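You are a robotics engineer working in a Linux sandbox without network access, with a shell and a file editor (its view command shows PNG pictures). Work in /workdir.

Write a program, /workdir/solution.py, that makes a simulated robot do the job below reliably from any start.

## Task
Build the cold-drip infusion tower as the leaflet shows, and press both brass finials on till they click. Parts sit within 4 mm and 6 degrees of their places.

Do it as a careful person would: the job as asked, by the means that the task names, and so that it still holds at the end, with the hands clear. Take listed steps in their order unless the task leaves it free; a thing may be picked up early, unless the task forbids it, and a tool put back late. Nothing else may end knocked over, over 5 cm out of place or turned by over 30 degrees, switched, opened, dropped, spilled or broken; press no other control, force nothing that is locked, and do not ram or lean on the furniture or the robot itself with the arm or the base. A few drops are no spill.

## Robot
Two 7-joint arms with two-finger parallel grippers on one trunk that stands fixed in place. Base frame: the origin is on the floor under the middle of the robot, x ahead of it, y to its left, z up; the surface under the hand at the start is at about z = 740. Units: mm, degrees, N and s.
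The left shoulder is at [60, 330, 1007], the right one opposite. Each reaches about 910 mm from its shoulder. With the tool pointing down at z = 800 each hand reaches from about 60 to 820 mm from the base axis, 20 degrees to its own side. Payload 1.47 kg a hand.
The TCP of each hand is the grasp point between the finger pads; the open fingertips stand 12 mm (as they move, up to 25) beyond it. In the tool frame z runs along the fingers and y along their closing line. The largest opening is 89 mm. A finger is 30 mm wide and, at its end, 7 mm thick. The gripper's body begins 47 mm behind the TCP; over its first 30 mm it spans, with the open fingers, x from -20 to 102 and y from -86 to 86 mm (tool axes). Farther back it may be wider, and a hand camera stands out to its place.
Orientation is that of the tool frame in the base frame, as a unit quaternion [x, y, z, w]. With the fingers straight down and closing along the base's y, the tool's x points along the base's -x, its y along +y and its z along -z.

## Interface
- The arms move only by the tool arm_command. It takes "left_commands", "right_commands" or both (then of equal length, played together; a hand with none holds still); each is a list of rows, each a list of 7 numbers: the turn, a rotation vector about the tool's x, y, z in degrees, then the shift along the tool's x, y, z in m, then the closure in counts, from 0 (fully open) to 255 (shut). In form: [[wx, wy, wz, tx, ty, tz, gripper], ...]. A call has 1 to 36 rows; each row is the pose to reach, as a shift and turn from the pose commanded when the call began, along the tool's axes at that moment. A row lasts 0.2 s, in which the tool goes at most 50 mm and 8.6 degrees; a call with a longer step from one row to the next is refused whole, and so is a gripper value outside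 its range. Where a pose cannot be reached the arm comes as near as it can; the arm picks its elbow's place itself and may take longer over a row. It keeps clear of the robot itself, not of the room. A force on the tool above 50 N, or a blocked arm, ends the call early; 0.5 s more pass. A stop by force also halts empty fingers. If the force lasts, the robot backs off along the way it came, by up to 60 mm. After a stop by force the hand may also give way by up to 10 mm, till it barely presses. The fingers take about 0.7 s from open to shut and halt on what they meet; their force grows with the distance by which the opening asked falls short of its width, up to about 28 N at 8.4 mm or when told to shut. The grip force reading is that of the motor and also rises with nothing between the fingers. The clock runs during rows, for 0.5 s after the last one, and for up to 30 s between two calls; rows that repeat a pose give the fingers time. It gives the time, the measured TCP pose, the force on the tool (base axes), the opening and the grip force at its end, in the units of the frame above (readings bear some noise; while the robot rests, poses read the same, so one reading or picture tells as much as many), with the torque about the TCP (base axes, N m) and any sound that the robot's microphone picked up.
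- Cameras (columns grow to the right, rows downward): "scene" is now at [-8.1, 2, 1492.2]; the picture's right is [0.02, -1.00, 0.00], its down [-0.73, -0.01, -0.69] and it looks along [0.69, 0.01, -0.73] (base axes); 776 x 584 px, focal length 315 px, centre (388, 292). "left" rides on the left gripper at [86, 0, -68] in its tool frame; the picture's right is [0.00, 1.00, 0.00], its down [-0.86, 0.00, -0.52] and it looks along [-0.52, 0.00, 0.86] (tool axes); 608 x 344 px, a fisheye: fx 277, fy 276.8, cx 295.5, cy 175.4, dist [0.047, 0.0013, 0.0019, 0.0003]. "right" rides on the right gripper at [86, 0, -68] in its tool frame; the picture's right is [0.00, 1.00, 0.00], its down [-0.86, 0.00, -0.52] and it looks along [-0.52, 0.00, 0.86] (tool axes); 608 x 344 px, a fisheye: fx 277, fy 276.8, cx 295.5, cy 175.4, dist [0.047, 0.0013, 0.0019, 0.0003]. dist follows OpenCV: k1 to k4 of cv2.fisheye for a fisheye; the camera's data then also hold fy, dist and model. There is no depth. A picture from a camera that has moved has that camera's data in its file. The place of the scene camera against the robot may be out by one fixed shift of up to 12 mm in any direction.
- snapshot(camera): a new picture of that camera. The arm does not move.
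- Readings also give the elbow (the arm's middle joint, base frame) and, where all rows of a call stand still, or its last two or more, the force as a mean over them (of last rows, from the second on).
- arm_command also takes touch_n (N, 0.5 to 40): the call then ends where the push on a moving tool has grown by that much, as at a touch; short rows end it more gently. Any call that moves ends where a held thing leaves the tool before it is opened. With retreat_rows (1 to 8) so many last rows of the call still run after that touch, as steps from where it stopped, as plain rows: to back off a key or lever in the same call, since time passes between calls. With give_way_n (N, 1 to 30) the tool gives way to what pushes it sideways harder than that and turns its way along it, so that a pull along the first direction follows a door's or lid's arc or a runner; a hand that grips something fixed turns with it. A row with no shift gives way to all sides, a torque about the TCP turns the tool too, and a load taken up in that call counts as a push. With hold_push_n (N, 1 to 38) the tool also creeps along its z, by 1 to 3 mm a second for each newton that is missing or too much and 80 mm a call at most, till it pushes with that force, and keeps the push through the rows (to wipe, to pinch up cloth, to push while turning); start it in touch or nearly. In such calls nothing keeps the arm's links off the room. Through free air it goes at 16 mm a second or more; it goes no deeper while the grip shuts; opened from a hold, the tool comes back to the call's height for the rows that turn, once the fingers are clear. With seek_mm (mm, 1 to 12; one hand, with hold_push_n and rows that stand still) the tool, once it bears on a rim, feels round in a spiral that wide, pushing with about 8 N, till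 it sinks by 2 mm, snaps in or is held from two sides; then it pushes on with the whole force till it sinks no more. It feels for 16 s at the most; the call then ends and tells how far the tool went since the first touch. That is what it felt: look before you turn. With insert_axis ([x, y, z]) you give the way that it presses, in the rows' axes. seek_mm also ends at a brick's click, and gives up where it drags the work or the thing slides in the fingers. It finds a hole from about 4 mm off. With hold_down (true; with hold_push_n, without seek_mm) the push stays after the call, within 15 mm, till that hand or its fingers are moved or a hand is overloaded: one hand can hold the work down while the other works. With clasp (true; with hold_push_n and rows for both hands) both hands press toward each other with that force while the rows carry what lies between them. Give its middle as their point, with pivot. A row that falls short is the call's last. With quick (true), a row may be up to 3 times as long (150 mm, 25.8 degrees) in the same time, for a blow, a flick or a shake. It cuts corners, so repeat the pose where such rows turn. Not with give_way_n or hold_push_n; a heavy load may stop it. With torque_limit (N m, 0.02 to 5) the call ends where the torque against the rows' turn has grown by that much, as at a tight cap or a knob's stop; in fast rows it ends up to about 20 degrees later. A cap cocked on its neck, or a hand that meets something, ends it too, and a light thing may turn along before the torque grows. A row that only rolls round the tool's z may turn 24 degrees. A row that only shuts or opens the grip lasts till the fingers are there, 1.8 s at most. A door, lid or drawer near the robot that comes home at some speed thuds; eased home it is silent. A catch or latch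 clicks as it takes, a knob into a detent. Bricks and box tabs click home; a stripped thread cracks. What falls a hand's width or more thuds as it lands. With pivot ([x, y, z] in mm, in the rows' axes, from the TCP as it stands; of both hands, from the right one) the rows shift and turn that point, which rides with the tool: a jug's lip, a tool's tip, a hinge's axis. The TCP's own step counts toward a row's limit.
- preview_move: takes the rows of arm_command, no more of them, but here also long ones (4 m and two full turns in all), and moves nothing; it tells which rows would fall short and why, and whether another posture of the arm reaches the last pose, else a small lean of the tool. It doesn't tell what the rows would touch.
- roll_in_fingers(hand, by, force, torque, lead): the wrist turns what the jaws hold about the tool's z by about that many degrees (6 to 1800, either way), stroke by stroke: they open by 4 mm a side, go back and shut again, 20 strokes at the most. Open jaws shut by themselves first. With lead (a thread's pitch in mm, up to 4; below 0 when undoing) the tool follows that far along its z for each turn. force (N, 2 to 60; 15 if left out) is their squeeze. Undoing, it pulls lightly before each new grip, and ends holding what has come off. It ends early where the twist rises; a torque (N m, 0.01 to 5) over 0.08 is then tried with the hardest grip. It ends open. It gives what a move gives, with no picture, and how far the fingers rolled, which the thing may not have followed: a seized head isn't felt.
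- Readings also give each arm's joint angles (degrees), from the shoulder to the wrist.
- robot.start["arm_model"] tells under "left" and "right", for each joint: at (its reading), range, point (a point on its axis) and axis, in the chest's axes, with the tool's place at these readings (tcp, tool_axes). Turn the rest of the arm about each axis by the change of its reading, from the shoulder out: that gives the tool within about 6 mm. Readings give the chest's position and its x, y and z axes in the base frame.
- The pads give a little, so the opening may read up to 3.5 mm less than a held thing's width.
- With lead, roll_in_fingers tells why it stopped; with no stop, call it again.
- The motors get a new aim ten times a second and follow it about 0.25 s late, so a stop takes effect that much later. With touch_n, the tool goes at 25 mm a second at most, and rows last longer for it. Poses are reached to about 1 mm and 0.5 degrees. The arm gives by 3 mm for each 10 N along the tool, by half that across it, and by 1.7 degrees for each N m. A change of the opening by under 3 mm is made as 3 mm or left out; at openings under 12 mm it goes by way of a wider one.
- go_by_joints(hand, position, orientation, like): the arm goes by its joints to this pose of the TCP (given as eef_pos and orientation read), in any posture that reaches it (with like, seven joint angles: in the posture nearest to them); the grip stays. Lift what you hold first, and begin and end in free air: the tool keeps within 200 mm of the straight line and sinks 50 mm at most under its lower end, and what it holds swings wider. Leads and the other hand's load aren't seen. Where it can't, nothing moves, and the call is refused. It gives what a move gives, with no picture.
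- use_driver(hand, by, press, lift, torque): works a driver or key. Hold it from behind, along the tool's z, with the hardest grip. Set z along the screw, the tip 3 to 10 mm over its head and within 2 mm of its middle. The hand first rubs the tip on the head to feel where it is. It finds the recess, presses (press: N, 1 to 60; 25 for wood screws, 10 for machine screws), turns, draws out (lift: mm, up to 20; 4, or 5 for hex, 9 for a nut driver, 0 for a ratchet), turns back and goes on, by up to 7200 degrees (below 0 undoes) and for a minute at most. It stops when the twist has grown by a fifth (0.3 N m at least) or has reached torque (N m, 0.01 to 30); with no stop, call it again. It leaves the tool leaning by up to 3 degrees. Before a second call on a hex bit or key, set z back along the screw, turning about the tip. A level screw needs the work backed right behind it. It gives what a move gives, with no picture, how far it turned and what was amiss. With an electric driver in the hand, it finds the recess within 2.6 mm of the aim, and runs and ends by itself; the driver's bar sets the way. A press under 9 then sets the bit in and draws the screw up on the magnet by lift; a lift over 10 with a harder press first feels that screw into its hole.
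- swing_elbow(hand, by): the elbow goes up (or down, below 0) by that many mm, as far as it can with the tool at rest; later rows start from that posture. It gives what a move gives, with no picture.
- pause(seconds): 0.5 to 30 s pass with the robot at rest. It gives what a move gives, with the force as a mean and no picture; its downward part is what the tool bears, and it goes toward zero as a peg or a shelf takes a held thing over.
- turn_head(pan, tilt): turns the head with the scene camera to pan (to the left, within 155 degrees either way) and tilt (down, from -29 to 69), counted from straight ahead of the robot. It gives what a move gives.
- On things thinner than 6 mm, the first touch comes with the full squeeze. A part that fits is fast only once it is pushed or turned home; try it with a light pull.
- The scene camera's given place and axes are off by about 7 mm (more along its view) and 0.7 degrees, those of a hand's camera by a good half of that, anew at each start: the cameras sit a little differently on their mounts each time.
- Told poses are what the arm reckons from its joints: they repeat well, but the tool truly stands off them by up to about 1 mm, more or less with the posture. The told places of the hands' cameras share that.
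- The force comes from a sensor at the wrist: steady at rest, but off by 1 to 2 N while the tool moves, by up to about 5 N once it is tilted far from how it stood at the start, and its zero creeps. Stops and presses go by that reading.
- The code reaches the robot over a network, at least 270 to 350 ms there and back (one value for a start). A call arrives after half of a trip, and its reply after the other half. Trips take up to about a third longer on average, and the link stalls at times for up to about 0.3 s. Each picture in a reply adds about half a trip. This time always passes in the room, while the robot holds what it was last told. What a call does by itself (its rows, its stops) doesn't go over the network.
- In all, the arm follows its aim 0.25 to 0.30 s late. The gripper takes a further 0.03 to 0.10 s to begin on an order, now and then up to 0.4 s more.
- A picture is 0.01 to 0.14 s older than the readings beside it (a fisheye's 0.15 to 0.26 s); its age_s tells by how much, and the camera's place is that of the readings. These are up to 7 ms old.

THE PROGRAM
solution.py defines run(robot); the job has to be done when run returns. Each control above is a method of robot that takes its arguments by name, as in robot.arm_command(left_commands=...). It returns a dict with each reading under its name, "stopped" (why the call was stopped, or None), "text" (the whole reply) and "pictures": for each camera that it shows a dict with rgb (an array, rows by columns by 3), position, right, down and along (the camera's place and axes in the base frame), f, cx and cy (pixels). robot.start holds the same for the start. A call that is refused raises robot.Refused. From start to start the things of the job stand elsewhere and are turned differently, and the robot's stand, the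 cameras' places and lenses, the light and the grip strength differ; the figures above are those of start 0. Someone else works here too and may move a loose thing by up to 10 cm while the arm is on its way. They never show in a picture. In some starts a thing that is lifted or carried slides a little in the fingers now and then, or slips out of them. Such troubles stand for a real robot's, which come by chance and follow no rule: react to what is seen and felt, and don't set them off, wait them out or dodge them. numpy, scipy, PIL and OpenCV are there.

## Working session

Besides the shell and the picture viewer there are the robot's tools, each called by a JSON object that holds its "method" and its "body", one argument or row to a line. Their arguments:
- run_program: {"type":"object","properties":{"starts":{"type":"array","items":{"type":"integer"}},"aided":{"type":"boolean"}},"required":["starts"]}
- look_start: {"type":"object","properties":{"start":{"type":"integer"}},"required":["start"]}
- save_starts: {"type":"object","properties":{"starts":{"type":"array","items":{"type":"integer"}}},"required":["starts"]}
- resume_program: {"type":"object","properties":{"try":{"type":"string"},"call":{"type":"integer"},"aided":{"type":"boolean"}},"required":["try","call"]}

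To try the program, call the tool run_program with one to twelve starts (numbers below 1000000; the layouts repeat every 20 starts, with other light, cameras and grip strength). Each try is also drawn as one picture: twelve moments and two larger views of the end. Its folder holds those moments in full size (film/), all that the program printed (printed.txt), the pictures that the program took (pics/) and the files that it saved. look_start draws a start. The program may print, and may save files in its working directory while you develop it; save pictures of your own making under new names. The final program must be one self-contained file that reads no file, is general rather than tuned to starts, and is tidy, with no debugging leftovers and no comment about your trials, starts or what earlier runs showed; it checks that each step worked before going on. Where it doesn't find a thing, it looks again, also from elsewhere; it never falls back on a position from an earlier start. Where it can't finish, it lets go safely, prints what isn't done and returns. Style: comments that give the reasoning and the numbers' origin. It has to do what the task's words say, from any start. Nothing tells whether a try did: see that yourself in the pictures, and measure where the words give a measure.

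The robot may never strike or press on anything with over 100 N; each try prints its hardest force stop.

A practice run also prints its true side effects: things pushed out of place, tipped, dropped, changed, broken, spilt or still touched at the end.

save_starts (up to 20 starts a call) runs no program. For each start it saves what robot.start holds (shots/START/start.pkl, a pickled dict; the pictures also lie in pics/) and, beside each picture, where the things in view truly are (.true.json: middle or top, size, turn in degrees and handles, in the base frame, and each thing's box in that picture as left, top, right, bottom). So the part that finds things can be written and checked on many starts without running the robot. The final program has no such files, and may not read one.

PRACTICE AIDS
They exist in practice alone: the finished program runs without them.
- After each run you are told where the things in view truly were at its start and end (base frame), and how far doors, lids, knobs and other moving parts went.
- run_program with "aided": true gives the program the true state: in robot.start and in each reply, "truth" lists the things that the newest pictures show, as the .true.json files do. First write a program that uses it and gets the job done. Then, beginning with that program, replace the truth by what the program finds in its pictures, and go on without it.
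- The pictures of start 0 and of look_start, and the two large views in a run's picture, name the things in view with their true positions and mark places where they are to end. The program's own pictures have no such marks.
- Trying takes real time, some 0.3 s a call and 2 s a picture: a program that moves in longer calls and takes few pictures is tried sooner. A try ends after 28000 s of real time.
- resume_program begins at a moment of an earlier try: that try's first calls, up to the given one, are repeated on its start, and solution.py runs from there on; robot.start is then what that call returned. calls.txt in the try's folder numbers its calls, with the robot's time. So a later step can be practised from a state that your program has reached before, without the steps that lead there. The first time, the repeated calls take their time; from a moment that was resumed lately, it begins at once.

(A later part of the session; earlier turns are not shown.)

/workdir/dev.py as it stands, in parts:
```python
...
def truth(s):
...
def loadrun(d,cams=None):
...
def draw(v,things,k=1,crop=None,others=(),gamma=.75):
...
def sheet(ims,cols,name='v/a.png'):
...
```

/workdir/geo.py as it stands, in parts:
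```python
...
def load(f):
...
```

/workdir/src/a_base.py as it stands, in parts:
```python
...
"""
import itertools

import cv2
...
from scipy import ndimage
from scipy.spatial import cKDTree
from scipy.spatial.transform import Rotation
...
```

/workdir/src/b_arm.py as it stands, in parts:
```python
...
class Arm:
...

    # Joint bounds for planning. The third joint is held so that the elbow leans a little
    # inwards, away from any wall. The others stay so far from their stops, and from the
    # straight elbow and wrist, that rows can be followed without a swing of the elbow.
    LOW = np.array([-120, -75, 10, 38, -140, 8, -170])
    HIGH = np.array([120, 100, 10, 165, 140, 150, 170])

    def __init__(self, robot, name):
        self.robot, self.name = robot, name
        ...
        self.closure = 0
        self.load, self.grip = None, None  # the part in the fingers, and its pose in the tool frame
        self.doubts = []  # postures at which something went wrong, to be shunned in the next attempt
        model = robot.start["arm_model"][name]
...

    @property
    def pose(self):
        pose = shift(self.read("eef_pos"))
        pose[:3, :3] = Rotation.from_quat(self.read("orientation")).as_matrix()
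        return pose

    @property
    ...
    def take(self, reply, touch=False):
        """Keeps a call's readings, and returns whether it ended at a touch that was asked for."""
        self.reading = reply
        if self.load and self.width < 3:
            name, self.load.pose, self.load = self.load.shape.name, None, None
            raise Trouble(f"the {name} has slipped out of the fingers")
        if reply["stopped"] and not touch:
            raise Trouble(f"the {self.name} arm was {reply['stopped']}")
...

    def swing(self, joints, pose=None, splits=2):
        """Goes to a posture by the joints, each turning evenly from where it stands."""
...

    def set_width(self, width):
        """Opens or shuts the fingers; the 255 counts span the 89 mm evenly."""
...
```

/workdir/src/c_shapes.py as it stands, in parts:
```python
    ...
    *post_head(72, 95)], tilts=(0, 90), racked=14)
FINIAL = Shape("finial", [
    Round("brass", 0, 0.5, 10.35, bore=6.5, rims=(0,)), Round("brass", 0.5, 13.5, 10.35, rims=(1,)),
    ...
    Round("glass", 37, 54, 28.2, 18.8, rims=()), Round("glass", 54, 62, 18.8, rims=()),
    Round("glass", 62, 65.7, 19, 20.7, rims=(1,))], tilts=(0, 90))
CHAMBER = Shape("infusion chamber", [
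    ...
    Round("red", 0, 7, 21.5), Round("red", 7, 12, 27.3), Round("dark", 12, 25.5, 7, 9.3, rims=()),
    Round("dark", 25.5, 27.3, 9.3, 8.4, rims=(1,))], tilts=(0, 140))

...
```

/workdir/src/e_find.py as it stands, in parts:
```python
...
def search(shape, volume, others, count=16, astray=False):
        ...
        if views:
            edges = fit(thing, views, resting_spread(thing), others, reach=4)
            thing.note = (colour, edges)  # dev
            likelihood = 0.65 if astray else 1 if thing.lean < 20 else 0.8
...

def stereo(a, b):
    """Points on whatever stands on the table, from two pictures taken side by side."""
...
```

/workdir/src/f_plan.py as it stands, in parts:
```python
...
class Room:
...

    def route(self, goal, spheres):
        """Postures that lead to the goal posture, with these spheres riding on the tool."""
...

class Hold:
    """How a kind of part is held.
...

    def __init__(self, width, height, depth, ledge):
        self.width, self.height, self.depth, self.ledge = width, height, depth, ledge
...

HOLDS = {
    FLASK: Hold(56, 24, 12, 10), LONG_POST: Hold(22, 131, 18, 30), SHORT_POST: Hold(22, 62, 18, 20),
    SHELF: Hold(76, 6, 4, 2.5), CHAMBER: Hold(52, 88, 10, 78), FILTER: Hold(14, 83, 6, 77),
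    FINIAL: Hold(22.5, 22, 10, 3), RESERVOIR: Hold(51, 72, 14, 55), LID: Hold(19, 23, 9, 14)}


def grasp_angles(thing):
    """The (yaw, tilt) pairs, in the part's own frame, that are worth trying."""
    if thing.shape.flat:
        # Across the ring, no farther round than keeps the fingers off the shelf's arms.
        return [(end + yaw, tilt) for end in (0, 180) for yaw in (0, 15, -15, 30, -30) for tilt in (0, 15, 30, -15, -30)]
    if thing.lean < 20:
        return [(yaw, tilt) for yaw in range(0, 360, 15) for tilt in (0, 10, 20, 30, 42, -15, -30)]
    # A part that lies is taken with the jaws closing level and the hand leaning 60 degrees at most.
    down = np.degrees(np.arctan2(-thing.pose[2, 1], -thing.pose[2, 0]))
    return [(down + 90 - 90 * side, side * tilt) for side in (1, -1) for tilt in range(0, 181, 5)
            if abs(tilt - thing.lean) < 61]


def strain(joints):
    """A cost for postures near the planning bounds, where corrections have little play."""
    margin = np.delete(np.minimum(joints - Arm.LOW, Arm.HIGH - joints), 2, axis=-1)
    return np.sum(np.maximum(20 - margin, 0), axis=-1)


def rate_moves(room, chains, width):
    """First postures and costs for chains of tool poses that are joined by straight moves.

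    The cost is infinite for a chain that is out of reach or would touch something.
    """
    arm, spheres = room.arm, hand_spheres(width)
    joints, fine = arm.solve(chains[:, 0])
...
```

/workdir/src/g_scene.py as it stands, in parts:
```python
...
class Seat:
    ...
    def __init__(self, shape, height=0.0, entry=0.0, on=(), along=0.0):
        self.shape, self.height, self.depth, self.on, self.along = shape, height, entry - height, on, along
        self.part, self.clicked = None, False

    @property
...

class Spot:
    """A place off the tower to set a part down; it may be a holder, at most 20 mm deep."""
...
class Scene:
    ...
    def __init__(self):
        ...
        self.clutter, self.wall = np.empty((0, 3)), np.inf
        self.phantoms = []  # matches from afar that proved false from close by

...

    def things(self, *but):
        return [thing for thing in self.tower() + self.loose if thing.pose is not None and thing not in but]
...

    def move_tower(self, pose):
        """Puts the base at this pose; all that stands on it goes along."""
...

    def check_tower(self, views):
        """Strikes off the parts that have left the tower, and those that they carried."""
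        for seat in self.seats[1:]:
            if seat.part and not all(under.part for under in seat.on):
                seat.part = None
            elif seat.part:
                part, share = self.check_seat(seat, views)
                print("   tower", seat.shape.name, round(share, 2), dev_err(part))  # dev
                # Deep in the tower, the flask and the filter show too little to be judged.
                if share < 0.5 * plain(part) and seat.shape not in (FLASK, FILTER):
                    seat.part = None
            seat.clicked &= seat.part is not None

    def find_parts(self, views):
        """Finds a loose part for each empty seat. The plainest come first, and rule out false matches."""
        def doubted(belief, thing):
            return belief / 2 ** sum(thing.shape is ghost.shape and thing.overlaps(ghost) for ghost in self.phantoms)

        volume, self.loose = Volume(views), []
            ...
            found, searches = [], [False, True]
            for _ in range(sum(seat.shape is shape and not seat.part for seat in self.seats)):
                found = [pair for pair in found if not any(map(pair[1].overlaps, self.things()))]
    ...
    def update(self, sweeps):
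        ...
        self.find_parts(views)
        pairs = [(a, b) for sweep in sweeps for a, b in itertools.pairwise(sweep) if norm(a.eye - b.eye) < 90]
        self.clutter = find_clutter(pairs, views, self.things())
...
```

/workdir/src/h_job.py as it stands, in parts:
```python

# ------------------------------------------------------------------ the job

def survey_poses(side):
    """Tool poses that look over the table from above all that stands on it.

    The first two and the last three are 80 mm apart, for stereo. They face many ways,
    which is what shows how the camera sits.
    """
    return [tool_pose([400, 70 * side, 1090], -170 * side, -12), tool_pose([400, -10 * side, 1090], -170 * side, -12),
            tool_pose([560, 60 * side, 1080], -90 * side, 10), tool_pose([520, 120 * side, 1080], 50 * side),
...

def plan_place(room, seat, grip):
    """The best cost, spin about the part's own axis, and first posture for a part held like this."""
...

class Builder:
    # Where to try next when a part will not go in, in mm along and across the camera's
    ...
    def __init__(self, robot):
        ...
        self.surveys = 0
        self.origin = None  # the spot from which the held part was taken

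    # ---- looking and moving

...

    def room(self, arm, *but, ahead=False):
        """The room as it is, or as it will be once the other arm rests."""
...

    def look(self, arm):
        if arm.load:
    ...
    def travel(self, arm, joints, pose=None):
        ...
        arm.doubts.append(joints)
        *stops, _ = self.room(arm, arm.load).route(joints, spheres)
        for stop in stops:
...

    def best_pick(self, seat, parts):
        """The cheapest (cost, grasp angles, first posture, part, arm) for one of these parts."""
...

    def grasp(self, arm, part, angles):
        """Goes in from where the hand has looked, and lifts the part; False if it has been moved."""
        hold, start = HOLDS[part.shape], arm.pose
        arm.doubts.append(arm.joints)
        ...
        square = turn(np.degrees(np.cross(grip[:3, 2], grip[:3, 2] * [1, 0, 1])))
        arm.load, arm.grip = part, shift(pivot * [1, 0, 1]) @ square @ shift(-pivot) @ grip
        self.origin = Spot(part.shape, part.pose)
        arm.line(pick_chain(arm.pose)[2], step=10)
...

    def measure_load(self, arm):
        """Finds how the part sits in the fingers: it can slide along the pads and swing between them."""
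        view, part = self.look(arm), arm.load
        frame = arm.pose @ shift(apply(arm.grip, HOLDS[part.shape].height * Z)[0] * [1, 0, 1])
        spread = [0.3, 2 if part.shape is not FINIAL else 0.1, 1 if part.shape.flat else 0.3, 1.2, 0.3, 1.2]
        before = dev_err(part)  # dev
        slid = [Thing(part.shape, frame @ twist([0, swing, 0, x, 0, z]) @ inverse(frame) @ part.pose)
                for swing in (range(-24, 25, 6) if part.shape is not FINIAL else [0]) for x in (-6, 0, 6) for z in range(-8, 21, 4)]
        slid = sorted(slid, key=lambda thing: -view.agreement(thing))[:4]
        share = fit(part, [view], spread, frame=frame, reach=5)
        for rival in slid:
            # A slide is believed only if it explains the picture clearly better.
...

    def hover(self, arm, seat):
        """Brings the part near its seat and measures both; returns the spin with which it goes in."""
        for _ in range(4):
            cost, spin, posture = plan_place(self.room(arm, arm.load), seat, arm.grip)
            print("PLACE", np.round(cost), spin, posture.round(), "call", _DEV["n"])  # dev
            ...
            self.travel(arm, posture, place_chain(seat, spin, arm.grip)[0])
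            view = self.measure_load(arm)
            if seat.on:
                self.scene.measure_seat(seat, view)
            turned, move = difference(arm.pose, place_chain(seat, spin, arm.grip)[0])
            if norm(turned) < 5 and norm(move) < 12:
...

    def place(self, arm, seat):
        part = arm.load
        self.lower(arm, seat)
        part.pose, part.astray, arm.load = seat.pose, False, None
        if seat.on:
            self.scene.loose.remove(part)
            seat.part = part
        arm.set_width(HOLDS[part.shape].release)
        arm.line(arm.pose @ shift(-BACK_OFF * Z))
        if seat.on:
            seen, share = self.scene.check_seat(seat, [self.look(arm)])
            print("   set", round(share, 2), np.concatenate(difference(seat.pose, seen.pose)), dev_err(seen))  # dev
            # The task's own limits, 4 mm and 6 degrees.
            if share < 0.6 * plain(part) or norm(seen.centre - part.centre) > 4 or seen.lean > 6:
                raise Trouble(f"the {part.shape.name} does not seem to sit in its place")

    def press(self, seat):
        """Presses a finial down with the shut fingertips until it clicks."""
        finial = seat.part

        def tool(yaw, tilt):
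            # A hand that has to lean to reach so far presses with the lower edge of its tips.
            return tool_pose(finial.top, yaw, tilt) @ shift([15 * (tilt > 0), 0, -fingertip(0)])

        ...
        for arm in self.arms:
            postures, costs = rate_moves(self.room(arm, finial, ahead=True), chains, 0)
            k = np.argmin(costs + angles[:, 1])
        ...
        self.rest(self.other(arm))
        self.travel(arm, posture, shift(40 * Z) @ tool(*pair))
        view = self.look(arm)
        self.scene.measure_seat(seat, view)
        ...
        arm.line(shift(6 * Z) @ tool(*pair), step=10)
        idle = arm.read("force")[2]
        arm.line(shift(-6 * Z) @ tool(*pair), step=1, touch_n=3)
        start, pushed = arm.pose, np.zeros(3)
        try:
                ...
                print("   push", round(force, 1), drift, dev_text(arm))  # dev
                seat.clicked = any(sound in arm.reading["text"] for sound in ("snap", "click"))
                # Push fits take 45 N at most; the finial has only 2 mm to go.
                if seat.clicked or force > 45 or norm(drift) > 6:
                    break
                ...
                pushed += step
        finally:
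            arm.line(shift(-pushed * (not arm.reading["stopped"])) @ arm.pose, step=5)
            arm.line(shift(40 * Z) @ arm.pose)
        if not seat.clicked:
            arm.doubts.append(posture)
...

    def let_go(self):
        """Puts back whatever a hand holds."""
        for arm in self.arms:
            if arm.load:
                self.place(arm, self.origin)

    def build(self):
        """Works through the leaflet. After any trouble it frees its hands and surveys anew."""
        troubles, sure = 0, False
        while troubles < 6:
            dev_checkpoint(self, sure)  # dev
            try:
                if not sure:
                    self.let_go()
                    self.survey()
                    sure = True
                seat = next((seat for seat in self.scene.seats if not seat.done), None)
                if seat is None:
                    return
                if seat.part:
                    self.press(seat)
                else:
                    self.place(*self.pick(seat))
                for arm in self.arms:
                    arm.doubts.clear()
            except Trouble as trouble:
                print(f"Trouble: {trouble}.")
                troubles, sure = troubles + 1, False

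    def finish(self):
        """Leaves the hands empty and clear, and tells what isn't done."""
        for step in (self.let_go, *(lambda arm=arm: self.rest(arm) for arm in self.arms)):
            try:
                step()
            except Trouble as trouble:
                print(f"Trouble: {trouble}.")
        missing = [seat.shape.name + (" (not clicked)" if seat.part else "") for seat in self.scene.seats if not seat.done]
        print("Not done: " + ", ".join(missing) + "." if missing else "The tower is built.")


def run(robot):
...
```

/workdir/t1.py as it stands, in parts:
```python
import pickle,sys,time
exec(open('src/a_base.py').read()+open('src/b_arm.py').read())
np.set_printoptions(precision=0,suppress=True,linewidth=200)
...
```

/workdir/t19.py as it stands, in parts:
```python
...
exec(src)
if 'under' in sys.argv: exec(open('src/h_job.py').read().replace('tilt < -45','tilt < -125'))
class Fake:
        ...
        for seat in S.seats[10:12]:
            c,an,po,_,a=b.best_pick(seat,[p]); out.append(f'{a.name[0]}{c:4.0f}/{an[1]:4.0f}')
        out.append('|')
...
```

```bash
cd /workdir && mkdir -p old && cp -r src old/src_ctx3 && python3 - <<'E'
import re
def sub(f,a,b,n=1):
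    s=open(f).read(); assert s.count(a)>=1,(f,a); open(f,'w').write(s.replace(a,b) if n==0 else s.replace(a,b,n))
def between(f,a,b,new):
    s=open(f).read(); i=s.index(a); j=s.index(b,i) if b else len(s); open(f,'w').write(s[:i]+new+s[j:])

# ---- base
sub('src/a_base.py','from scipy.spatial import cKDTree','from scipy.sparse.csgraph import dijkstra\nfrom scipy.spatial import cKDTree')
sub('src/a_base.py','import itertools\n','import copy\nimport itertools\nfrom collections import namedtuple\n')

# ---- arm
f='src/b_arm.py'
between(f,'    # Joint bounds for planning.','    def __init__','''    # Joint bounds for planning. The third joint is held so that the elbow leans a little
    # inwards, away from any wall. The others stay clear of their stops, and of the straight
    # elbow and wrist, where rows could only be followed by a swing of the elbow.
    LOW = np.array([-120, -75, 10, 38, -140, 8, -160])
    HIGH = np.array([120, 100, 10, 165, 140, 150, 160])

''')
sub(f,'''        self.load, self.grip = None, None  # the part in the fingers, and its pose in the tool frame
''','''        self.load = None  # the part in the fingers,
        self.hold, self.grip = None, None  # how it is held, and its pose in the tool frame
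        self.clicks = 0  # how many have been heard during this arm's moves
''')
sub(f,'''        self.reading = reply
''','''        self.reading = reply
        sounds = reply["text"].partition("heard")[2].partition("\\n")[0]
        self.clicks += "snap" in sounds or "click" in sounds
''')
between(f,'    def swing(self','    def set_width','''    def swing(self, joints, pose=None, splits=3):
        """Goes to a posture by the joints, each turning evenly from where it stands."""
        poses = self.forward(np.linspace(self.joints, joints, 20))[0]
        pose, points = poses[-1] if pose is None else pose, poses[:, :3, 3]
        # The robot refuses a move that bows out by 200 mm or dips by 50; its halves do less.
        bow = norm(np.cross(points - points[0], unit(points[-1] - points[0]))).max()
        dip = points[[0, -1], 2].min() - points[:, 2].min()
        halve = splits and (bow > 160 or dip > 35)
        try:
            if not halve:
                self.take(self.robot.go_by_joints(
                    hand=self.name, position=pose[:3, 3].tolist(), like=joints.tolist(),
                    orientation=Rotation.from_matrix(pose[:3, :3]).as_quat().tolist()))
        except self.robot.Refused as refusal:
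            if not splits:
                raise Trouble(f"the {self.name} arm would not move: {refusal}") from None
            halve = True
        if halve:
            self.swing((self.joints + joints) / 2, None, splits - 1)
            self.swing(joints, pose, splits - 1)
        if norm(self.pose[:3, 3] - pose[:3, 3]) > 10:
            raise Trouble(f"the {self.name} arm did not arrive")

''')

# ---- shapes
f='src/c_shapes.py'
between(f,'FINIAL = Shape(','FLASK =','''SOCKET = Shape("finial's socket", [
    Round("brass", 0, 0.5, 10.7, bore=6.5, rims=(0,)), Round("brass", 0.5, 13.5, 10.7, rims=(1,))])
BALL = Shape("finial's ball", [Ball("brass", 21.8, 11.45)])
FINIAL = Shape("finial", SOCKET.pieces + BALL.pieces, tilts=(0, 89))
''')
sub(f,'Round("glass", 62, 65.7, 19, 20.7, rims=(1,))], tilts=(0, 90))','Round("glass", 62, 65.7, 19, 20.7, rims=(1,))], tilts=(0, 90, 180))')
sub(f,'tilts=(0, 140))','tilts=(0, 140, 180))')

# ---- find
f='src/e_find.py'
sub(f,'''            edges = fit(thing, views, resting_spread(thing), others, reach=4)
''','''            # The ends of a long flat part may be far out, since colour tells its heading poorly.
            for reach in (10, 4) if shape.flat else (4,):
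                edges = fit(thing, views, resting_spread(thing), others, reach=reach)
''')
sub(f,'def stereo(a, b):','''def find_slide(part, view, pads, swings=range(-24, 25, 6)):
    """Measures a held part, which can slide along the pads and swing between them.

    `pads` is the tool's frame, moved to where the part was gripped.
    """
    spread = np.array([0.3, 2, 1 if part.shape.flat else 0.3, 1.2, 0.3, 1.2])
    slid = [Thing(part.shape, pads @ twist([0, swing, 0, x, 0, z]) @ inverse(pads) @ part.pose)
            for swing in swings for x in (-6, 0, 6) for z in range(-8, 21, 4)]
    share = fit(part, [view], spread, frame=pads, reach=5)
    for rival in sorted(slid, key=lambda thing: -view.agreement(thing))[:4]:
        # A slide is believed only if it explains the picture clearly better.
        value = fit(rival, [view], 2 * spread, frame=pads, reach=5) - 0.08
        if value > share:
            share, part.pose = value, rival.pose
    return share


def find_swing(finial, view, pads):
    """Measures a held finial: first its ball, then how the socket behind has swung about that."""
    ball = Thing(BALL, finial.pose)
    find_slide(ball, view, pads, swings=[0])
    pivot = shift(apply(ball.pose, BALL.pieces[0].centre)[0] - pads[:3, 3]) @ pads
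    start = shift(pivot[:3, 3] - apply(finial.pose, BALL.pieces[0].centre)[0]) @ finial.pose
    # Grown a little, the ball hides those edges that its own outline could be taken for.
    screen = Thing(Shape("screen", [Ball("brass", 0, BALL.pieces[0].radius + 0.7)]), pivot)

    def edges_found(socket):
        points, tangents = view.model_edges(socket, [screen])
        return view.find_edges(apply(socket.pose, points), tangents @ socket.pose[:3, :3].T, 1)[2].sum() if len(points) else 0

    swings = np.arange(-40, 41, 2)
    sockets = [Thing(SOCKET, pivot @ turn(swing * Y) @ inverse(pivot) @ start) for swing in swings]
    # It has mostly not swung at all, so a swing has to show more edges to be believed.
    found = np.array([edges_found(socket) for socket in sockets]) - np.minimum(abs(swings), 8) / 2
    finial.pose = sockets[found.argmax()].pose
    print("   swing", swings[found.argmax()], found.max().round(), found[20].round())  # dev
    return found.max() / 40  # about so many edge points show where the socket is in plain sight


def stereo(a, b):''')

# ---- plan
f='src/f_plan.py'
between(f,'    def route(self','class Hold:','''    def stops(self, start, goal):
        """Postures that may serve as stops on the way between two."""
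        arm, stops = self.arm, []
        # Each end and the middle, raised and drawn in towards the shoulder.
        moves = [(40, 0), (90, 0), (160, 0), (30, 70), (110, 90), (220, 60), (320, 80)]
        for joints in (start, (start + goal) / 2, goal):
            pose = arm.forward(joints)[0][0]
            inward = unit((arm.pivots[0] - pose[:3, 3]) * [1, 1, 0])
            stops += list(arm.solve(np.array([shift(up * Z + back * inward) @ pose for up, back in moves]), joints)[0])
        # The arm folded back or held high, where the wrist can turn freely.
        wrists = [start[4:], goal[4:], [0, 70, start[6]], [0, 70, goal[6]]]
        return np.array(stops + [[j1, j2, goal[2], j4, *wrist] for j1 in (start[0], goal[0])
                                 for j2, j4 in ((-40, 120), (-15, 80)) for wrist in wrists])

    def route(self, goal, spheres):
        """Postures that lead to the goal posture, with these spheres riding on the tool."""
        arm = self.arm

        def gaps(joints):
            tools = arm.forward(joints)[0]
            # The robot's own trunk and head reach to about x = 150.
            free = (apply(tools, spheres[:, :3]) - spheres[:, 3:]).min(1) - [150, 0, TABLE]
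            return np.min([self.hand_gaps(tools, spheres), self.arm_gaps(joints), *free.T[::2]], axis=0), tools[:, :3, 3]

        def shortfall(a, b):
            found, points = gaps(np.linspace(a, b, int(abs(a - b).max() / 1.5) + 3))
            # The ends may be tight, but the way has to open out from them.
            wanted = np.min(end_gaps - 2 + 0.2 * norm(points[:, None] - end_points), axis=1)
            return max(np.max(np.minimum(wanted, ROOMY - 5) - found), 0)

        end_gaps, end_points = gaps(np.array([arm.joints, goal]))
        stops = self.stops(arm.joints, goal)
        stops = np.vstack([arm.joints, goal, stops[gaps(stops)[0] > min(*end_gaps, 10)]])
        # A leg costs its largest turn, and 30 for the stop. It is checked only once the
        # cheapest way uses it; each millimetre of clearance that it lacks then costs 60 more.
        costs, lacks = abs(stops[:, None] - stops).max(2) + 30, {}
        while True:
            onward, way = dijkstra(costs, indices=1, return_predecessors=True)[1], [0]
            while way[-1] != 1:
                way.append(onward[way[-1]])
            fresh = [leg for leg in itertools.pairwise(way) if leg not in lacks]
            if not fresh:
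                break
            for a, b in fresh:
                lacks[a, b] = lacks[b, a] = shortfall(stops[a], stops[b])
                costs[a, b] = costs[b, a] = costs[a, b] + 60 * lacks[a, b]
        print("    route", arm.name, len(way) - 1, "short", [round(float(lacks[leg]), 1) for leg in itertools.pairwise(way)], "ends", end_gaps, "tried", len(lacks) // 2) if len(lacks) > 12 else 0  # dev
        if max(lacks[leg] for leg in itertools.pairwise(way)) > 10:
            raise Trouble(f"the {arm.name} arm has no clear way")
        return stops[way[1:]]


''')
sub(f,'''    def __init__(self, width, height, depth, ledge):''','''    def __init__(self, width, height, depth, ledge=-np.inf):''')
between(f,'HOLDS = {','def strain','''HOLDS = {
    FLASK: Hold(56, 24, 12, 10), LONG_POST: Hold(22, 131, 18, 30), SHORT_POST: Hold(22, 62, 18, 20),
    SHELF: Hold(76, 6, 4, 2.5), CHAMBER: Hold(52, 88, 10, 78), FILTER: Hold(14, 83, 6, 77),
    FINIAL: Hold(23, 21.8, 10, 3), RESERVOIR: Hold(51, 72, 14, 55), LID: Hold(19, 23, 9, 14)}
# The usual place to hold is on the table once a part has been turned over.
OVERTURNED = {FLASK: Hold(56, 20, 12), CHAMBER: Hold(52, 40, 14), RESERVOIR: Hold(61, 50, 14), LID: Hold(55, 9.5, 8, 7.5)}


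def hold_for(thing):
    return {**HOLDS, **(OVERTURNED if thing.lean > 125 else {})}[thing.shape]


def grasp_angles(thing):
    """The (yaw, tilt) pairs, in the part's own frame, that are worth trying."""
    if thing.shape.flat:
        # Across the ring, no farther round than keeps the fingers off the shelf's arms.
        return [(end + yaw, tilt) for end in (0, 180) for yaw in (0, 15, -15, 30, -30) for tilt in (0, 15, 30, -15, -30)]
    if thing.lean < 20:
        angles = itertools.product(range(0, 360, 15), (0, 10, 20, 30, 42, -15, -30))
    elif thing.lean > 160:
        angles = itertools.product(range(0, 360, 15), (180, 165, 150, 135, 120, -165, -150, -135, -120))
    else:
        # A part that lies is taken with the jaws closing level and the hand leaning 60 degrees at most.
        down = np.degrees(np.arctan2(-thing.pose[2, 1], -thing.pose[2, 0]))
        angles = [(down + 90 - 90 * side, side * tilt) for side in (1, -1) for tilt in range(0, 181, 5)
                  if abs(tilt - thing.lean) < 61]
    # The camera looks at the pads 46 degrees off the fingers; along that line a finial's ball hides its socket.
    return [(yaw, tilt) for yaw, tilt in angles if thing.shape is not FINIAL or abs(tilt - 46) > 21]


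''')

# ---- scene
f='src/g_scene.py'
sub(f,'''        self.part, self.clicked = None, False
''','''        self.part, self.filled = None, False  # what is in it, and whether anything ever was
        self.loose_fit = shape is FINIAL  # still to be pressed home
        self.presses = 0
''')
between(f,'''    @property
    def done''','class Spot','''    @property
    def done(self):
        return self.part is not None and not self.loose_fit


''')
sub(f,'''        self.phantoms = []''','''        self.outline = None  # round the parts as they were laid out; within it there is surely table
        self.phantoms = []''')
sub(f,'''    def move_tower''','''    def foreseen(self, shape):
        """The scene as it will be when the turn of this kind of part has come."""
        future = copy.copy(self)
        future.seats = leaflet()
        future.seats[0].part = self.base
        for seat in itertools.takewhile(lambda seat: seat.shape is not shape, future.seats[1:]):
            seat.part = Thing(seat.shape, seat.pose)
        future.loose = [part for part in self.loose if any(seat.shape is part.shape for seat in future.empty_seats())]
        return future

    def spots(self, part):
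        """Ways to set a part down at the roomiest places on the table: a list for each place."""
        places = np.mgrid[340:720:20, -360:380:20].reshape(2, -1).T
        room = cKDTree(self.points(part)[:, :2]).query(places)[0] - part.shape.size
        inside = [cv2.pointPolygonTest(self.outline, place.tolist(), True) for place in places]
        room = np.minimum(room, np.add(inside, 50))
        while room.max() > 20:
            place = places[room.argmax()]
            room[norm(places - place) < 80] = 0
            yield [Spot(part.shape, shift([*place, 0]) @ pose)
                   for pose in part.shape.resting_poses()[bool(part.shape.racked)::3]]

    def move_tower''')
sub(f,'''    def things(self, *but):''','''    def empty_seats(self):
        return [seat for seat in self.seats if not seat.part]

    def things(self, *but):''')
between(f,'    def check_tower','    def find_parts','''    def check_tower(self, views):
        """Finds which of the parts that were put on the tower are there."""
        shown = set()
        for seat in self.seats[1:]:
            if seat.filled:
                was, seat.part = seat.part, seat.part or Thing(seat.shape, seat.pose)
                part, share = self.check_seat(seat, views)
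                print("   tower", seat.shape.name, round(share, 2), dev_err(part))  # dev
                # A part that was missed before has to show more plainly.
                if share > (0.6 if was else 0.9) * plain(part):
                    shown.add(seat)
        for seat in reversed(self.seats[1:]):
            if seat in shown:
                shown.update(seat.on)  # what carries it must be there too
            else:
                seat.part, seat.loose_fit = None, seat.shape is FINIAL

''')
sub(f,'sum(seat.shape is shape and not seat.part for seat in self.seats)','sum(seat.shape is shape for seat in self.empty_seats())')
sub(f,'''        pairs = [(a, b)''','''        if self.outline is None:
            self.outline = cv2.convexHull(np.float32([thing.centre[:2] for thing in self.things()]))
        pairs = [(a, b)''')
E
sed -i 's/loose_fit/unclicked/g' src/g_scene.py; grep -n "unclicked" src/g_scene.py
```

```text
14:        self.unclicked = shape is FINIAL  # still to be pressed home
27:        return self.part is not None and not self.unclicked
166:                seat.part, seat.unclicked = None, seat.shape is FINIAL
```

```bash
cd /workdir && cat > ed.py <<'E'
def sub(f,a,b,n=1):
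    s=open(f).read(); assert s.count(a)>=1,(f,a); open(f,'w').write(s.replace(a,b) if n==0 else s.replace(a,b,n))
def between(f,a,b,new):
    s=open(f).read(); i=s.index(a); j=s.index(b,i) if b else len(s); open(f,'w').write(s[:i]+new+s[j:])
E
python3 - <<'E'
from ed import *
f='src/g_scene.py'
sub(f,'''        self.unclicked = shape is FINIAL  # still to be pressed home
        self.presses = 0
''','''        self.unclicked, self.presses = False, 0  # for a finial
''')
between(f,'''    @property
    def done''','class Spot','''    @property
    def pending(self):
        """Whether it needs work. Three hard presses without a click are not bettered by a fourth."""
        return not self.part or self.unclicked and self.presses < 3


''')
between(f,'    def check_tower','    def find_parts','''    def check_tower(self, views):
        """Finds which of the parts that were put on the tower are there."""
        shown = set()
        for seat, following in zip(self.seats[1:], [*self.seats[2:], None]):
            if seat.filled:
                was, seat.part = seat.part, seat.part or Thing(seat.shape, seat.pose)
                part, share = self.check_seat(seat, views)
                print("   tower", seat.shape.name, round(share, 2), dev_err(part))  # dev
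                # A part that was missed before has to show more plainly. The flask and
                # the filter sit too deep to leave, and show little once they are built in.
                if share > (0.6 if was else 0.9) * plain(part) or seat.shape in (FLASK, FILTER) and following.filled:
                    shown.add(seat)
        for seat in reversed(self.seats[1:]):
            if seat in shown:
                shown.update(seat.on)  # what carries it must be there too
            else:
                seat.part = None

''')

f='src/h_job.py'
between(f,'def plan_place','class Builder','''def plan_place(room, seat, hold, grip):
    """The best cost, spin about the part's own axis, and first posture for a part held like this."""
    spins = (0, 180) if seat.shape.flat else range(0, 360, 15)
    chains = np.array([place_chain(seat, spin, grip) for spin in spins])
    postures, costs = rate_moves(room, chains, hold.release)
    return costs.min(), spins[costs.argmin()], postures[costs.argmin()]


Plan = namedtuple("Plan", "cost arm part angles posture goal")


def plan_pick(room, goal, part):
    """The best plan for this room's arm to bring a part to a seat or a spot."""
    hold, angles = hold_for(part), grasp_angles(part)
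    grasps = np.array([hold.grasp(part.pose, *pair) for pair in angles])
    postures, costs = rate_moves(room, np.array([pick_chain(part.pose @ grasp) for grasp in grasps]), hold.approach)
    spheres = hand_spheres(hold.approach)
    costs[(part.shape.depth(apply(grasps, spheres[:, :3])) + spheres[:, 3]).max(1) > 0] = np.inf
    placing = {}
    for k in np.flatnonzero(np.isfinite(costs)):
        yaw, tilt = angles[k]
        key = (yaw if part.shape.flat else 0, tilt)
        if key not in placing:
            # With the camera far under the hand, it sees the seat too flatly and comes near the tower.
            blind = tilt < -45 and isinstance(goal, Seat)
            placing[key] = np.inf if blind else plan_place(room, goal, hold, inverse(grasps[k]))[0]
        # Upright hands grip and see best.
        lean = sum(angle((pose @ grasps[k])[:3, 2], -Z) for pose in (part.pose, goal.pose)) + (20 if tilt < 0 else 0)
        costs[k] += placing[key] + 0.4 * lean + 20 * hold.shallowness(grasps[k])
    return Plan(costs.min(), room.arm, part, angles[costs.argmin()], postures[costs.argmin()], goal)


''')
sub(f,'''        self.origin = None  # the spot from which the held part was taken
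''','''        self.origin = None  # the spot from which the held part was taken
        self.foreseen = []  # the finials whose later way has been thought through
''')
between(f,'    def room(self','    def look(self','''    def room(self, arm):
        other = self.other(arm)
        return Room(arm, other, other.joints, self.scene.points(arm.load), self.scene.wall)

    def planned_room(self, arm, scene, part):
        """The room for handling a part, once the other arm rests."""
        other = self.other(arm)
        return Room(arm, other, rest_posture(other), scene.points(part), scene.wall)

''')
sub(f,'self.room(arm, arm.load).route','self.room(arm).route')
between(f,'    def best_pick','    def grasp(self','''    def best_plan(self, scene, goal, parts):
        plans = [plan_pick(self.planned_room(arm, scene, part), goal, part) for part in parts for arm in self.arms]
        return min(plans, key=lambda plan: plan.cost)

    def detour(self, scene, direct):
        """A plan that sets the part down where its way in this scene is easier; else the direct one."""
        part, best = direct.part, (direct.cost, direct)
        before = part.pose
        for spots in itertools.islice(self.scene.spots(part), 8):
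            for spot in spots:
                part.pose = spot.pose
                onward = self.best_plan(scene, direct.goal, [part]).cost
                part.pose = before
                if onward < best[0] - 20:
                    # The harder of the two ways counts, and a little more for there being two.
                    plan = self.best_plan(self.scene, spot, [part])
                    best = min(best, (max(onward, plan.cost) + 20, plan), key=lambda pair: pair[0])
            if best[0] < EASY:
                break
        print("SPOT", direct.cost, best[0], best[1].goal.pose[:3, 2:].T)  # dev
        return best[1]

    def plan_ahead(self):
        """A plan to move a finial that the tower would shut in, if there is one."""
        future = self.scene.foreseen(FINIAL)
        for part in future.loose:
            if part.shape is FINIAL and len(self.foreseen) < 2 and part not in self.foreseen:
                self.foreseen.append(part)
                plan = self.best_plan(future, future.empty_seats()[0], [part])
                plan = self.detour(future, plan) if plan.cost > EASY else plan
                if isinstance(plan.goal, Spot):
                    return plan
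        return None

    def plan(self, seat):
        parts = [part for part in self.scene.loose if part.shape is seat.shape and part.pose is not None]
        if not parts:
            raise Trouble(f"no {seat.shape.name} is to be seen")
        plan = self.best_plan(self.scene, seat, parts)
        if plan.cost > TIGHT:
            plan = self.detour(self.scene, plan)
        if not np.isfinite(plan.cost):
            self.scene.phantoms.append(Thing(seat.shape, plan.part.pose))
            raise Trouble(f"no grasp brings the {seat.shape.name} to its place")
        return plan

    def pick(self, plan):
        """Picks up the plan's part; False if it lies elsewhere than was thought, so that a new plan is needed."""
        _, arm, part, angles, posture, _ = plan
        print("PICK", part.shape.name, arm.name, np.round(plan.cost), np.round(angles), posture.round(), "call", _DEV["n"])  # dev
        hold, before = hold_for(part), Thing(part.shape, part.pose)
        tool = part.pose @ hold.grasp(part.pose, *angles)
        self.rest(self.other(arm))
        arm.set_width(hold.approach)
        self.travel(arm, posture, pick_chain(tool)[0])
        share = locate(part, self.look(arm), self.scene.things(part))
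        print("   look", round(share, 2), "moved", part.centre - before.centre, part.astray, dev_err(part))  # dev
        if share < 0.8 * plain(part):
            self.scene.phantoms.append(before)
            raise Trouble(f"the {part.shape.name} is not where it was seen")
        spin, move = difference(tool, part.pose @ hold.grasp(part.pose, *angles))
        return norm(move) < 6 and norm(spin) < 10 and self.grasp(arm, part, angles)

''')
sub(f,'hold, start = HOLDS[part.shape], arm.pose','hold, start = hold_for(part), arm.pose')
sub(f,'arm.load, arm.grip = part, shift(','arm.load, arm.hold = part, hold\n        arm.grip = shift(')
sub(f,'self.origin = Spot(part.shape, part.pose)','self.origin = None if part.astray else Spot(part.shape, part.pose)')
between(f,'    def measure_load','    def hover','''    def measure_load(self, arm):
        """Finds how the part sits in the fingers; returns the picture, and how well it showed there."""
        view, part = self.look(arm), arm.load
        pads = arm.pose @ shift(apply(arm.grip, arm.hold.height * Z)[0] * [1, 0, 1])
        before = dev_err(part)  # dev
        share = (find_swing if part.shape is FINIAL else find_slide)(part, view, pads)
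        print("   held", round(share, 2), np.concatenate(difference(pads, part.pose @ inverse(arm.grip) @ inverse(view.tool) @ pads)), "before", before, "after", dev_err(part))  # dev
        arm.grip = inverse(arm.pose) @ part.pose
        return view, share

''')
sub(f,'plan_place(self.room(arm, arm.load), seat, arm.grip)','plan_place(self.room(arm), seat, arm.hold, arm.grip)')
sub(f,'''            view = self.measure_load(arm)
            if seat.on:
                self.scene.measure_seat(seat, view)
''','''            view, share = self.measure_load(arm)
            if seat.on:
                if share < 0.25:
                    raise Trouble(f"it does not show how the {seat.shape.name} sits in the fingers")
                self.scene.measure_seat(seat, view)
''')
between(f,'    def place(self','    def press','''    def place(self, arm, seat):
        part, clicks = arm.load, arm.clicks
        self.lower(arm, seat)
        part.pose, part.astray, arm.load = seat.pose, False, None
        if seat.on:
            self.scene.loose.remove(part)
            seat.part, seat.filled = part, True
            seat.unclicked, seat.presses = part.shape is FINIAL and arm.clicks == clicks, 0
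        arm.set_width(arm.hold.release)
        if part.lean > 45:
            self.robot.pause(seconds=2)  # the fingers, barely open, keep it from rolling away
        arm.line(arm.pose @ shift(-BACK_OFF * Z))
        if not seat.on:
            locate(part, self.look(arm), self.scene.things(part))
            print("   put", part.centre - apply(seat.pose, part.shape.centre)[0], dev_err(part))  # dev
            return
        seen, share = self.scene.check_seat(seat, [self.look(arm)])
        print("   set", round(share, 2), np.concatenate(difference(seat.pose, seen.pose)), dev_err(seen))  # dev
        # The task's own limits, 4 mm and 6 degrees.
        if share < 0.6 * plain(part) or norm(seen.centre - part.centre) > 4 or seen.lean > 6:
            raise Trouble(f"the {part.shape.name} does not seem to sit in its place")

''')
sub(f,'rate_moves(self.room(arm, finial, ahead=True), chains, 0)','rate_moves(self.planned_room(arm, self.scene, finial), chains, 60)')
sub(f,'''        self.travel(arm, posture, shift(40 * Z) @ tool(*pair))
''','''        arm.set_width(60)  # to see between the fingers
        self.travel(arm, posture, shift(40 * Z) @ tool(*pair))
''')
sub(f,'start, pushed = arm.pose, np.zeros(3)','start, pushed, clicks = arm.pose, np.zeros(3), arm.clicks\n        seat.presses += 1')
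sub(f,'''        idle = arm.read("force")[2]
''','''        idle, clicks = arm.read("force")[2], arm.clicks
''')
sub(f,'start, pushed, clicks = arm.pose, np.zeros(3), arm.clicks','start, pushed = arm.pose, np.zeros(3)')
sub(f,'''                seat.clicked = any(sound in arm.reading["text"] for sound in ("snap", "click"))
''','')
sub(f,'if seat.clicked or force','if arm.clicks > clicks or force')
sub(f,'''        finally:
''','''        finally:
            seat.unclicked = arm.clicks == clicks
''')
sub(f,'if not seat.clicked:','if seat.unclicked:')
between(f,'    def let_go','    def finish','''    def let_go(self):
        """Sets down whatever a hand holds: where it came from, or else on a free spot."""
        for arm in self.arms:
            if arm.load:
                room = self.room(arm)
                spots = itertools.chain([self.origin] if self.origin else [], *self.scene.spots(arm.load))
                spot = next((spot for spot in spots if plan_place(room, spot, arm.hold, arm.grip)[0] < TIGHT), None)
                self.origin = None  # it gets one attempt only
                if not spot:
                    raise Trouble(f"there is nowhere to set the {arm.load.shape.name} down")
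                self.place(arm, spot)

    def work_on(self, seat):
        """Takes one step towards getting this seat done."""
        if seat.part:
            self.press(seat)
        else:
            # The posts are the first parts to stand in the hands' way.
            plan = seat.shape is LONG_POST and self.plan_ahead() or self.plan(seat)
            if self.pick(plan):
                self.place(plan.arm, plan.goal)

    def build(self):
        """Works through the leaflet. After any trouble it frees its hands and surveys anew."""
        troubles, sure = 0, False
        for _ in range(60):  # fifteen steps do if all goes well
            dev_checkpoint(self, sure)  # dev
            try:
                if not sure:
                    self.let_go()
                    self.survey()
                    sure = True
                seat = next((seat for seat in self.scene.seats if seat.pending), None)
                if seat is None:
                    return
                self.work_on(seat)
                for arm in self.arms:
                    arm.doubts.clear()
            except Trouble as trouble:
                print(f"Trouble: {trouble}.")
                troubles, sure = troubles + 1, False
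                if troubles == MOST_TROUBLES:
                    return

''')
sub(f,'for seat in self.scene.seats if not seat.done]','for seat in self.scene.seats\n                   if not seat.part or seat.unclicked]')
sub(f,'''# ------------------------------------------------------------------ the job
''','''# ------------------------------------------------------------------ the job

# Costs of plans: an easy one has a deep grip and room to spare; beyond the tight
# one the fingers would pass within a millimetre or two of something.
EASY, TIGHT = 200, 300
MOST_TROUBLES = 12
MOST_TROUBLES = 6  # dev

''')
E
./mk.sh
sed -i 's/c,an,po,_,a=b.best_pick(seat,\[p\])/c,a,_,an,po,_=b.best_plan(S,seat,[p])/' t19.py
cat > t9.py <<'E'
__name__='x'
exec(open('t19.py').read())
for n in [int(a) for a in sys.argv[1:] if a.isdigit()] or range(20):
    b,S=setup(n); t0=time.time(); out=[]; S.outline=cv2.convexHull(np.float32([t.centre[:2] for t in S.things()]))
    for seat in S.seats[1:]:
        while seat.shape is LONG_POST:
            p=b.plan_ahead()
            if not p: break
            p.part.pose=p.goal.pose; out.append(f'[{p.arm.name[0]}{p.cost:.0f}/{p.angles[1]:.0f} {time.time()-t0:.0f}s]')
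        parts=[p for p in S.loose if p.shape is seat.shape]
        if not parts: out.append('?'); p=Thing(seat.shape)
        else:
            c,a,p,an,po,_=b.best_plan(S,seat,parts); out.append(f'{a.name[0]}{c:.0f}/{an[1]}'); S.loose.remove(p)
        p.pose=seat.pose; seat.part=p
    print(n,round(time.time()-t0),' '.join(out),flush=True)
E
(python3 t9.py 1 5 10 12 13 16 18 > v/a.txt 2>&1 &) ; python3 t9.py 0 2 3 4 6 7 8 9 11 14 15 17 19 > v/b.txt 2>&1; sleep 20; cat v/a.txt v/b.txt
```

```text
1786 solution.py
SPOT 225.37745857910355 122.72385026195532 [[   0.77    0.64    0.02]
 [ 487.35 -230.61  751.07]]
1 66 r86/0 [l94/90 31s] l38/0 l41/0 l48/0 r58/0 r103/0 l46/10 l32/0 l59/0 r103/90 l117/90 r54/10 r75/0
SPOT 385.42886582321364 164.4427493600606 [[  -0.94    0.34    0.02]
 [ 535.51 -345.65  751.07]]
5 69 r83/0 [r144/-85 43s] l38/0 l31/0 r43/0 r57/0 l103/0 r32/0 l31/0 l66/0 r112/90 r138/90 r60/0 r72/0
SPOT 218.70875229127472 130.61476989756125 [[  0.94  -0.34   0.02]
 [404.49 245.65 751.07]]
SPOT inf 150.2492735271334 [[  -0.94    0.34    0.02]
 [ 475.51 -265.65  751.07]]
10 100 r84/0 [l110/90 41s] [r130/-90 78s] l38/0 l31/0 l55/0 l58/0 r103/0 l36/0 l31/0 r182/30 l111/90 r127/90 r42/0 r78/0
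SPOT inf 136.27213121850525 [[   0.77    0.64    0.02]
 [ 367.35 -210.61  751.07]]
SPOT 269.4924950036758 193.57082288799847 [[   0.94   -0.34    0.02]
 [ 364.49 -294.35  751.07]]
12 90 r83/0 [l108/-85 19s] [r174/85 63s] l37/0 l31/0 r55/0 r58/0 l131/10 r32/0 l31/0 r122/15 r116/90 r122/90 r84/-15 l131/20
SPOT 200.55640043239848 123.60540598013176 [[   0.77    0.64    0.02]
 [ 567.35 -270.61  751.07]]
13 41 r84/0 [r67/90 21s] l58/10 l53/10 r46/0 r65/0 r117/0 l46/10 l40/10 l65/0 r104/90 r122/90 l125/42 r107/10
SPOT 281.85357720108857 134.59607957824386 [[   0.77    0.64    0.02]
 [ 407.35 -230.61  751.07]]
SPOT inf 164.44289705575622 [[  0.17  -0.98   0.02]
 [477.13 176.26 751.07]]
16 57 r103/0 [r112/-90 18s] [r144/-90 37s] l38/0 l31/0 l51/0 r57/0 l103/0 r35/0 l31/0 r118/15 l110/90 r109/90 r42/0 r61/0
0 41 r83/0 l37/0 l32/0 r53/0 r57/0 r105/0 l44/10 l32/0 l86/0 r115/90 l119/90 l77/20 r56/0
2 36 r86/0 l37/0 l31/0 r53/0 r57/0 r103/0 l37/0 l32/0 l68/0 l129/90 r136/90 r43/0 r55/0
3 33 l83/0 l38/0 l31/0 l50/0 r58/0 l113/0 l38/0 l32/0 l56/0 l114/90 l122/90 r101/30 l91/10
4 33 r82/0 l48/0 l70/20 l49/0 r73/0 r148/10 l38/0 l31/0 l66/0 l114/90 r124/90 r64/20 l58/0
6 38 l84/0 l53/10 l57/10 l55/0 r59/0 l103/0 l47/10 l37/0 l50/0 r158/85 r192/100 l74/20 r101/10
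7 30 r85/0 l75/30 l39/10 r115/15 r98/10 r138/10 l67/30 l40/10 l137/15 l124/90 r137/90 r64/20 r135/20
8 33 r84/0 l36/0 l32/0 l50/0 r58/0 r106/0 l35/0 l31/0 r53/0 r118/90 l148/95 r47/0 r97/10
9 40 r81/0 l38/0 l32/0 r53/0 r58/0 r115/0 l37/0 l32/0 l64/0 r120/90 l125/90 r44/0 r56/0
11 27 l83/0 l38/0 l61/-15 l46/0 r70/0 l103/0 l37/0 l32/0 l55/0 r116/90 l122/90 r54/10 l56/0
14 31 r82/0 l38/0 l32/0 l46/0 r58/0 r103/0 l37/0 l31/0 l59/0 r118/90 r126/90 l42/0 r67/0
15 40 r98/0 l37/0 l39/10 r45/0 r57/0 l112/0 l36/0 l39/10 r45/0 r120/90 r117/90 r100/55 r83/0
17 26 r80/0 l78/30 l41/10 r69/0 r98/10 r135/10 l71/30 l40/10 r119/15 r119/90 l119/90 r72/10 r135/20
19 35 r82/0 l38/0 l41/0 l66/0 r58/0 r103/0 l38/0 l32/0 l74/0 r117/90 l123/90 r45/0 r56/0
```

```bash
cd /workdir; tail -3 v/a.txt
cat > t20.py <<'E'
__name__='x'
exec(open('t19.py').read())
rng=np.random.default_rng(0)
for n in map(int,sys.argv[1:]):
    b,S=setup(n); F=S.foreseen(FINIAL); seat=F.empty_seats()[0]; fails=0; tot=0; t0=time.time(); legs=[]
    for arm in b.arms:
        room=b.planned_room(arm,F,None); hold=HOLDS[FINIAL]; ends=[rest_posture(arm)]
        for tilt in (90,-45,120):
            g=inverse(tool_pose(22*Z,0,tilt))
            po,c=rate_moves(room,np.array([place_chain(seat,s,g) for s in range(0,360,30)]),32); ends+=list(po[np.isfinite(c)])
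        ch=np.array([pick_chain(tool_pose([rng.uniform(330,720),rng.uniform(-350,350),775],rng.uniform(0,360),rng.uniform(-45,45))) for _ in range(60)])
        po,c=rate_moves(room,ch,43); picks=po[np.isfinite(c)]
        for _ in range(12):
            a=picks[rng.integers(len(picks))]; g=ends[rng.integers(len(ends))]
            arm.reading=dict(arm.reading); arm.reading[arm.name+'_joint angles']=a; tot+=1
            try: legs.append(len(room.route(g,hand_spheres(23))))
            except Trouble: fails+=1; print('FAIL',a.round(),g.round())
    print(n,'fails',fails,'/',tot,'legs',np.bincount(legs),round(time.time()-t0),'s')
E
cat > t21.py <<'E'
exec(open('dev.py').read())
def dev_err(th):
    c=[t for t in TT if t.shape is th.shape]
    t=min(c,key=lambda t:norm(t.centre-th.centre)); return f'err{(th.centre-t.centre).round(1)} lean {th.lean:.0f}/{t.lean:.0f}'+(' <<<<<<' if norm(th.centre-t.centre)>5 or abs(th.lean-t.lean)>10 else '')
import builtins
for d in sys.argv[1:]:
    n=int(d.split('start')[1]); TT=truth(n); V,cams=loadrun(d); V=V[:14]; sw=[[v for v in V if v.hand==h] for h in SIDE]
    for o in sw: learn_cast(o)
    L=[]; print=lambda *a,**k:L.append(' '.join(map(str,a))); S=Scene(); t0=time.time()
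    try: S.update(sw)
    except Trouble as e: L.append(str(e)+'<<<<')
    print=builtins.print
    print(d,round(time.time()-t0),'s base',S.base and dev_err(S.base),'wall',S.wall,len(S.clutter),'\n'.join(['']+[l for l in L if '<<<<' in l]))
E
(python3 t20.py 5 12 16 18 2>&1 | grep -v "^    route" > v/a.txt &) ; python3 t21.py runs/020_start48 runs/020_start4[0-3]; sleep 1; cat v/a.txt
```

```text
SPOT inf 153.58081116451567 [[   0.77    0.64    0.02]
 [ 467.35 -370.61  751.07]]
18 42 r84/0 [r134/100 25s] l38/0 l41/10 r46/0 r57/0 l132/10 l37/0 l51/20 l116/15 r106/90 r123/90 r41/0 r55/0
runs/020_start48 2 s base None wall inf 0 
the tower's base is not to be seen<<<<
runs/020_start40 32 s base err[ 0.5 -0.  -0. ] lean 0/0 wall 494.0 19463 
runs/020_start41 27 s base err[ 1.8 -0.3 -0. ] lean 0/0 wall 542.0 20129 
runs/020_start42 28 s base err[-0.4  0.7  0. ] lean 0/0 wall 494.0 20568 
runs/020_start43 30 s base err[-0.2  0.6  0. ] lean 0/0 wall 646.0 19434 
5 fails 0 / 24 legs [ 0  2 19  3] 4 s
12 fails 0 / 24 legs [ 0  5 18  1] 3 s
16 fails 0 / 24 legs [ 0 10 14] 2 s
18 fails 0 / 24 legs [ 0  2 19  2  1] 5 s
```

```bash
cd /workdir && cat > t14.py <<'E'
exec(open('dev.py').read())
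V,cams=loadrun('runs/020_start48')
own={h:[v for v in V[:14] if v.hand==h] for h in SIDE}
for o in own.values(): learn_cast(o)
vol=Volume(V[:14]); yaw=lambda t:np.degrees(np.arctan2(t.pose[1,0],t.pose[0,0]))
for sc,t in vol.candidates(BASE,[],3,False): print(sc,t.centre,yaw(t))
for sc,t in search(BASE,vol,[],3): print(sc,t.note,t.centre,yaw(t))
T=[t for t in truth(8) if t.shape is BASE][0]; print(T.centre,yaw(T))
i,j=int((496-200)/4),int((31+640)/4)
print([round(float(vol.match(BASE,p)[i-3:i+4,j-3:j+4].max()),2) for p in BASE.resting_poses()])
print(fit(T,V[:14],[0,0,3,3,3,0]))
sheet([np.hstack([draw(v,[T],1),(material_maps(v)[...,:3]*255).astype('u1')]) for v in (V[0],V[3],V[7])],1)
E
python3 t14.py
```

```text
0.5038202 [496.  32. 753.] 10.0
0.41740054 [ 448. -580.  753.] 0.0
0.39624992 [ 560. -580.  753.] 0.0
0.1614731190072809 (np.float32(0.5038202), np.float64(0.2274900725068333)) [494.96  37.71 753.  ] 2.249522698905891
0.1402185430959639 (np.float32(0.39624992), np.float64(0.22275160311496406)) [ 561.08 -585.47  753.  ] 0.09263515697615746
0.07724986732865326 (np.float32(0.41740054), np.float64(0.11956973034066129)) [ 439.5  -585.85  753.  ] 0.6878088380365871
[496.  31. 753.] 2.0
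[0.49, 0.5, 0.42, 0.36, 0.34, 0.32, 0.27, 0.21, 0.16, 0.15, 0.16, 0.21, 0.25, 0.29, 0.34, 0.37, 0.41, 0.47]
0.33007486645765266
```

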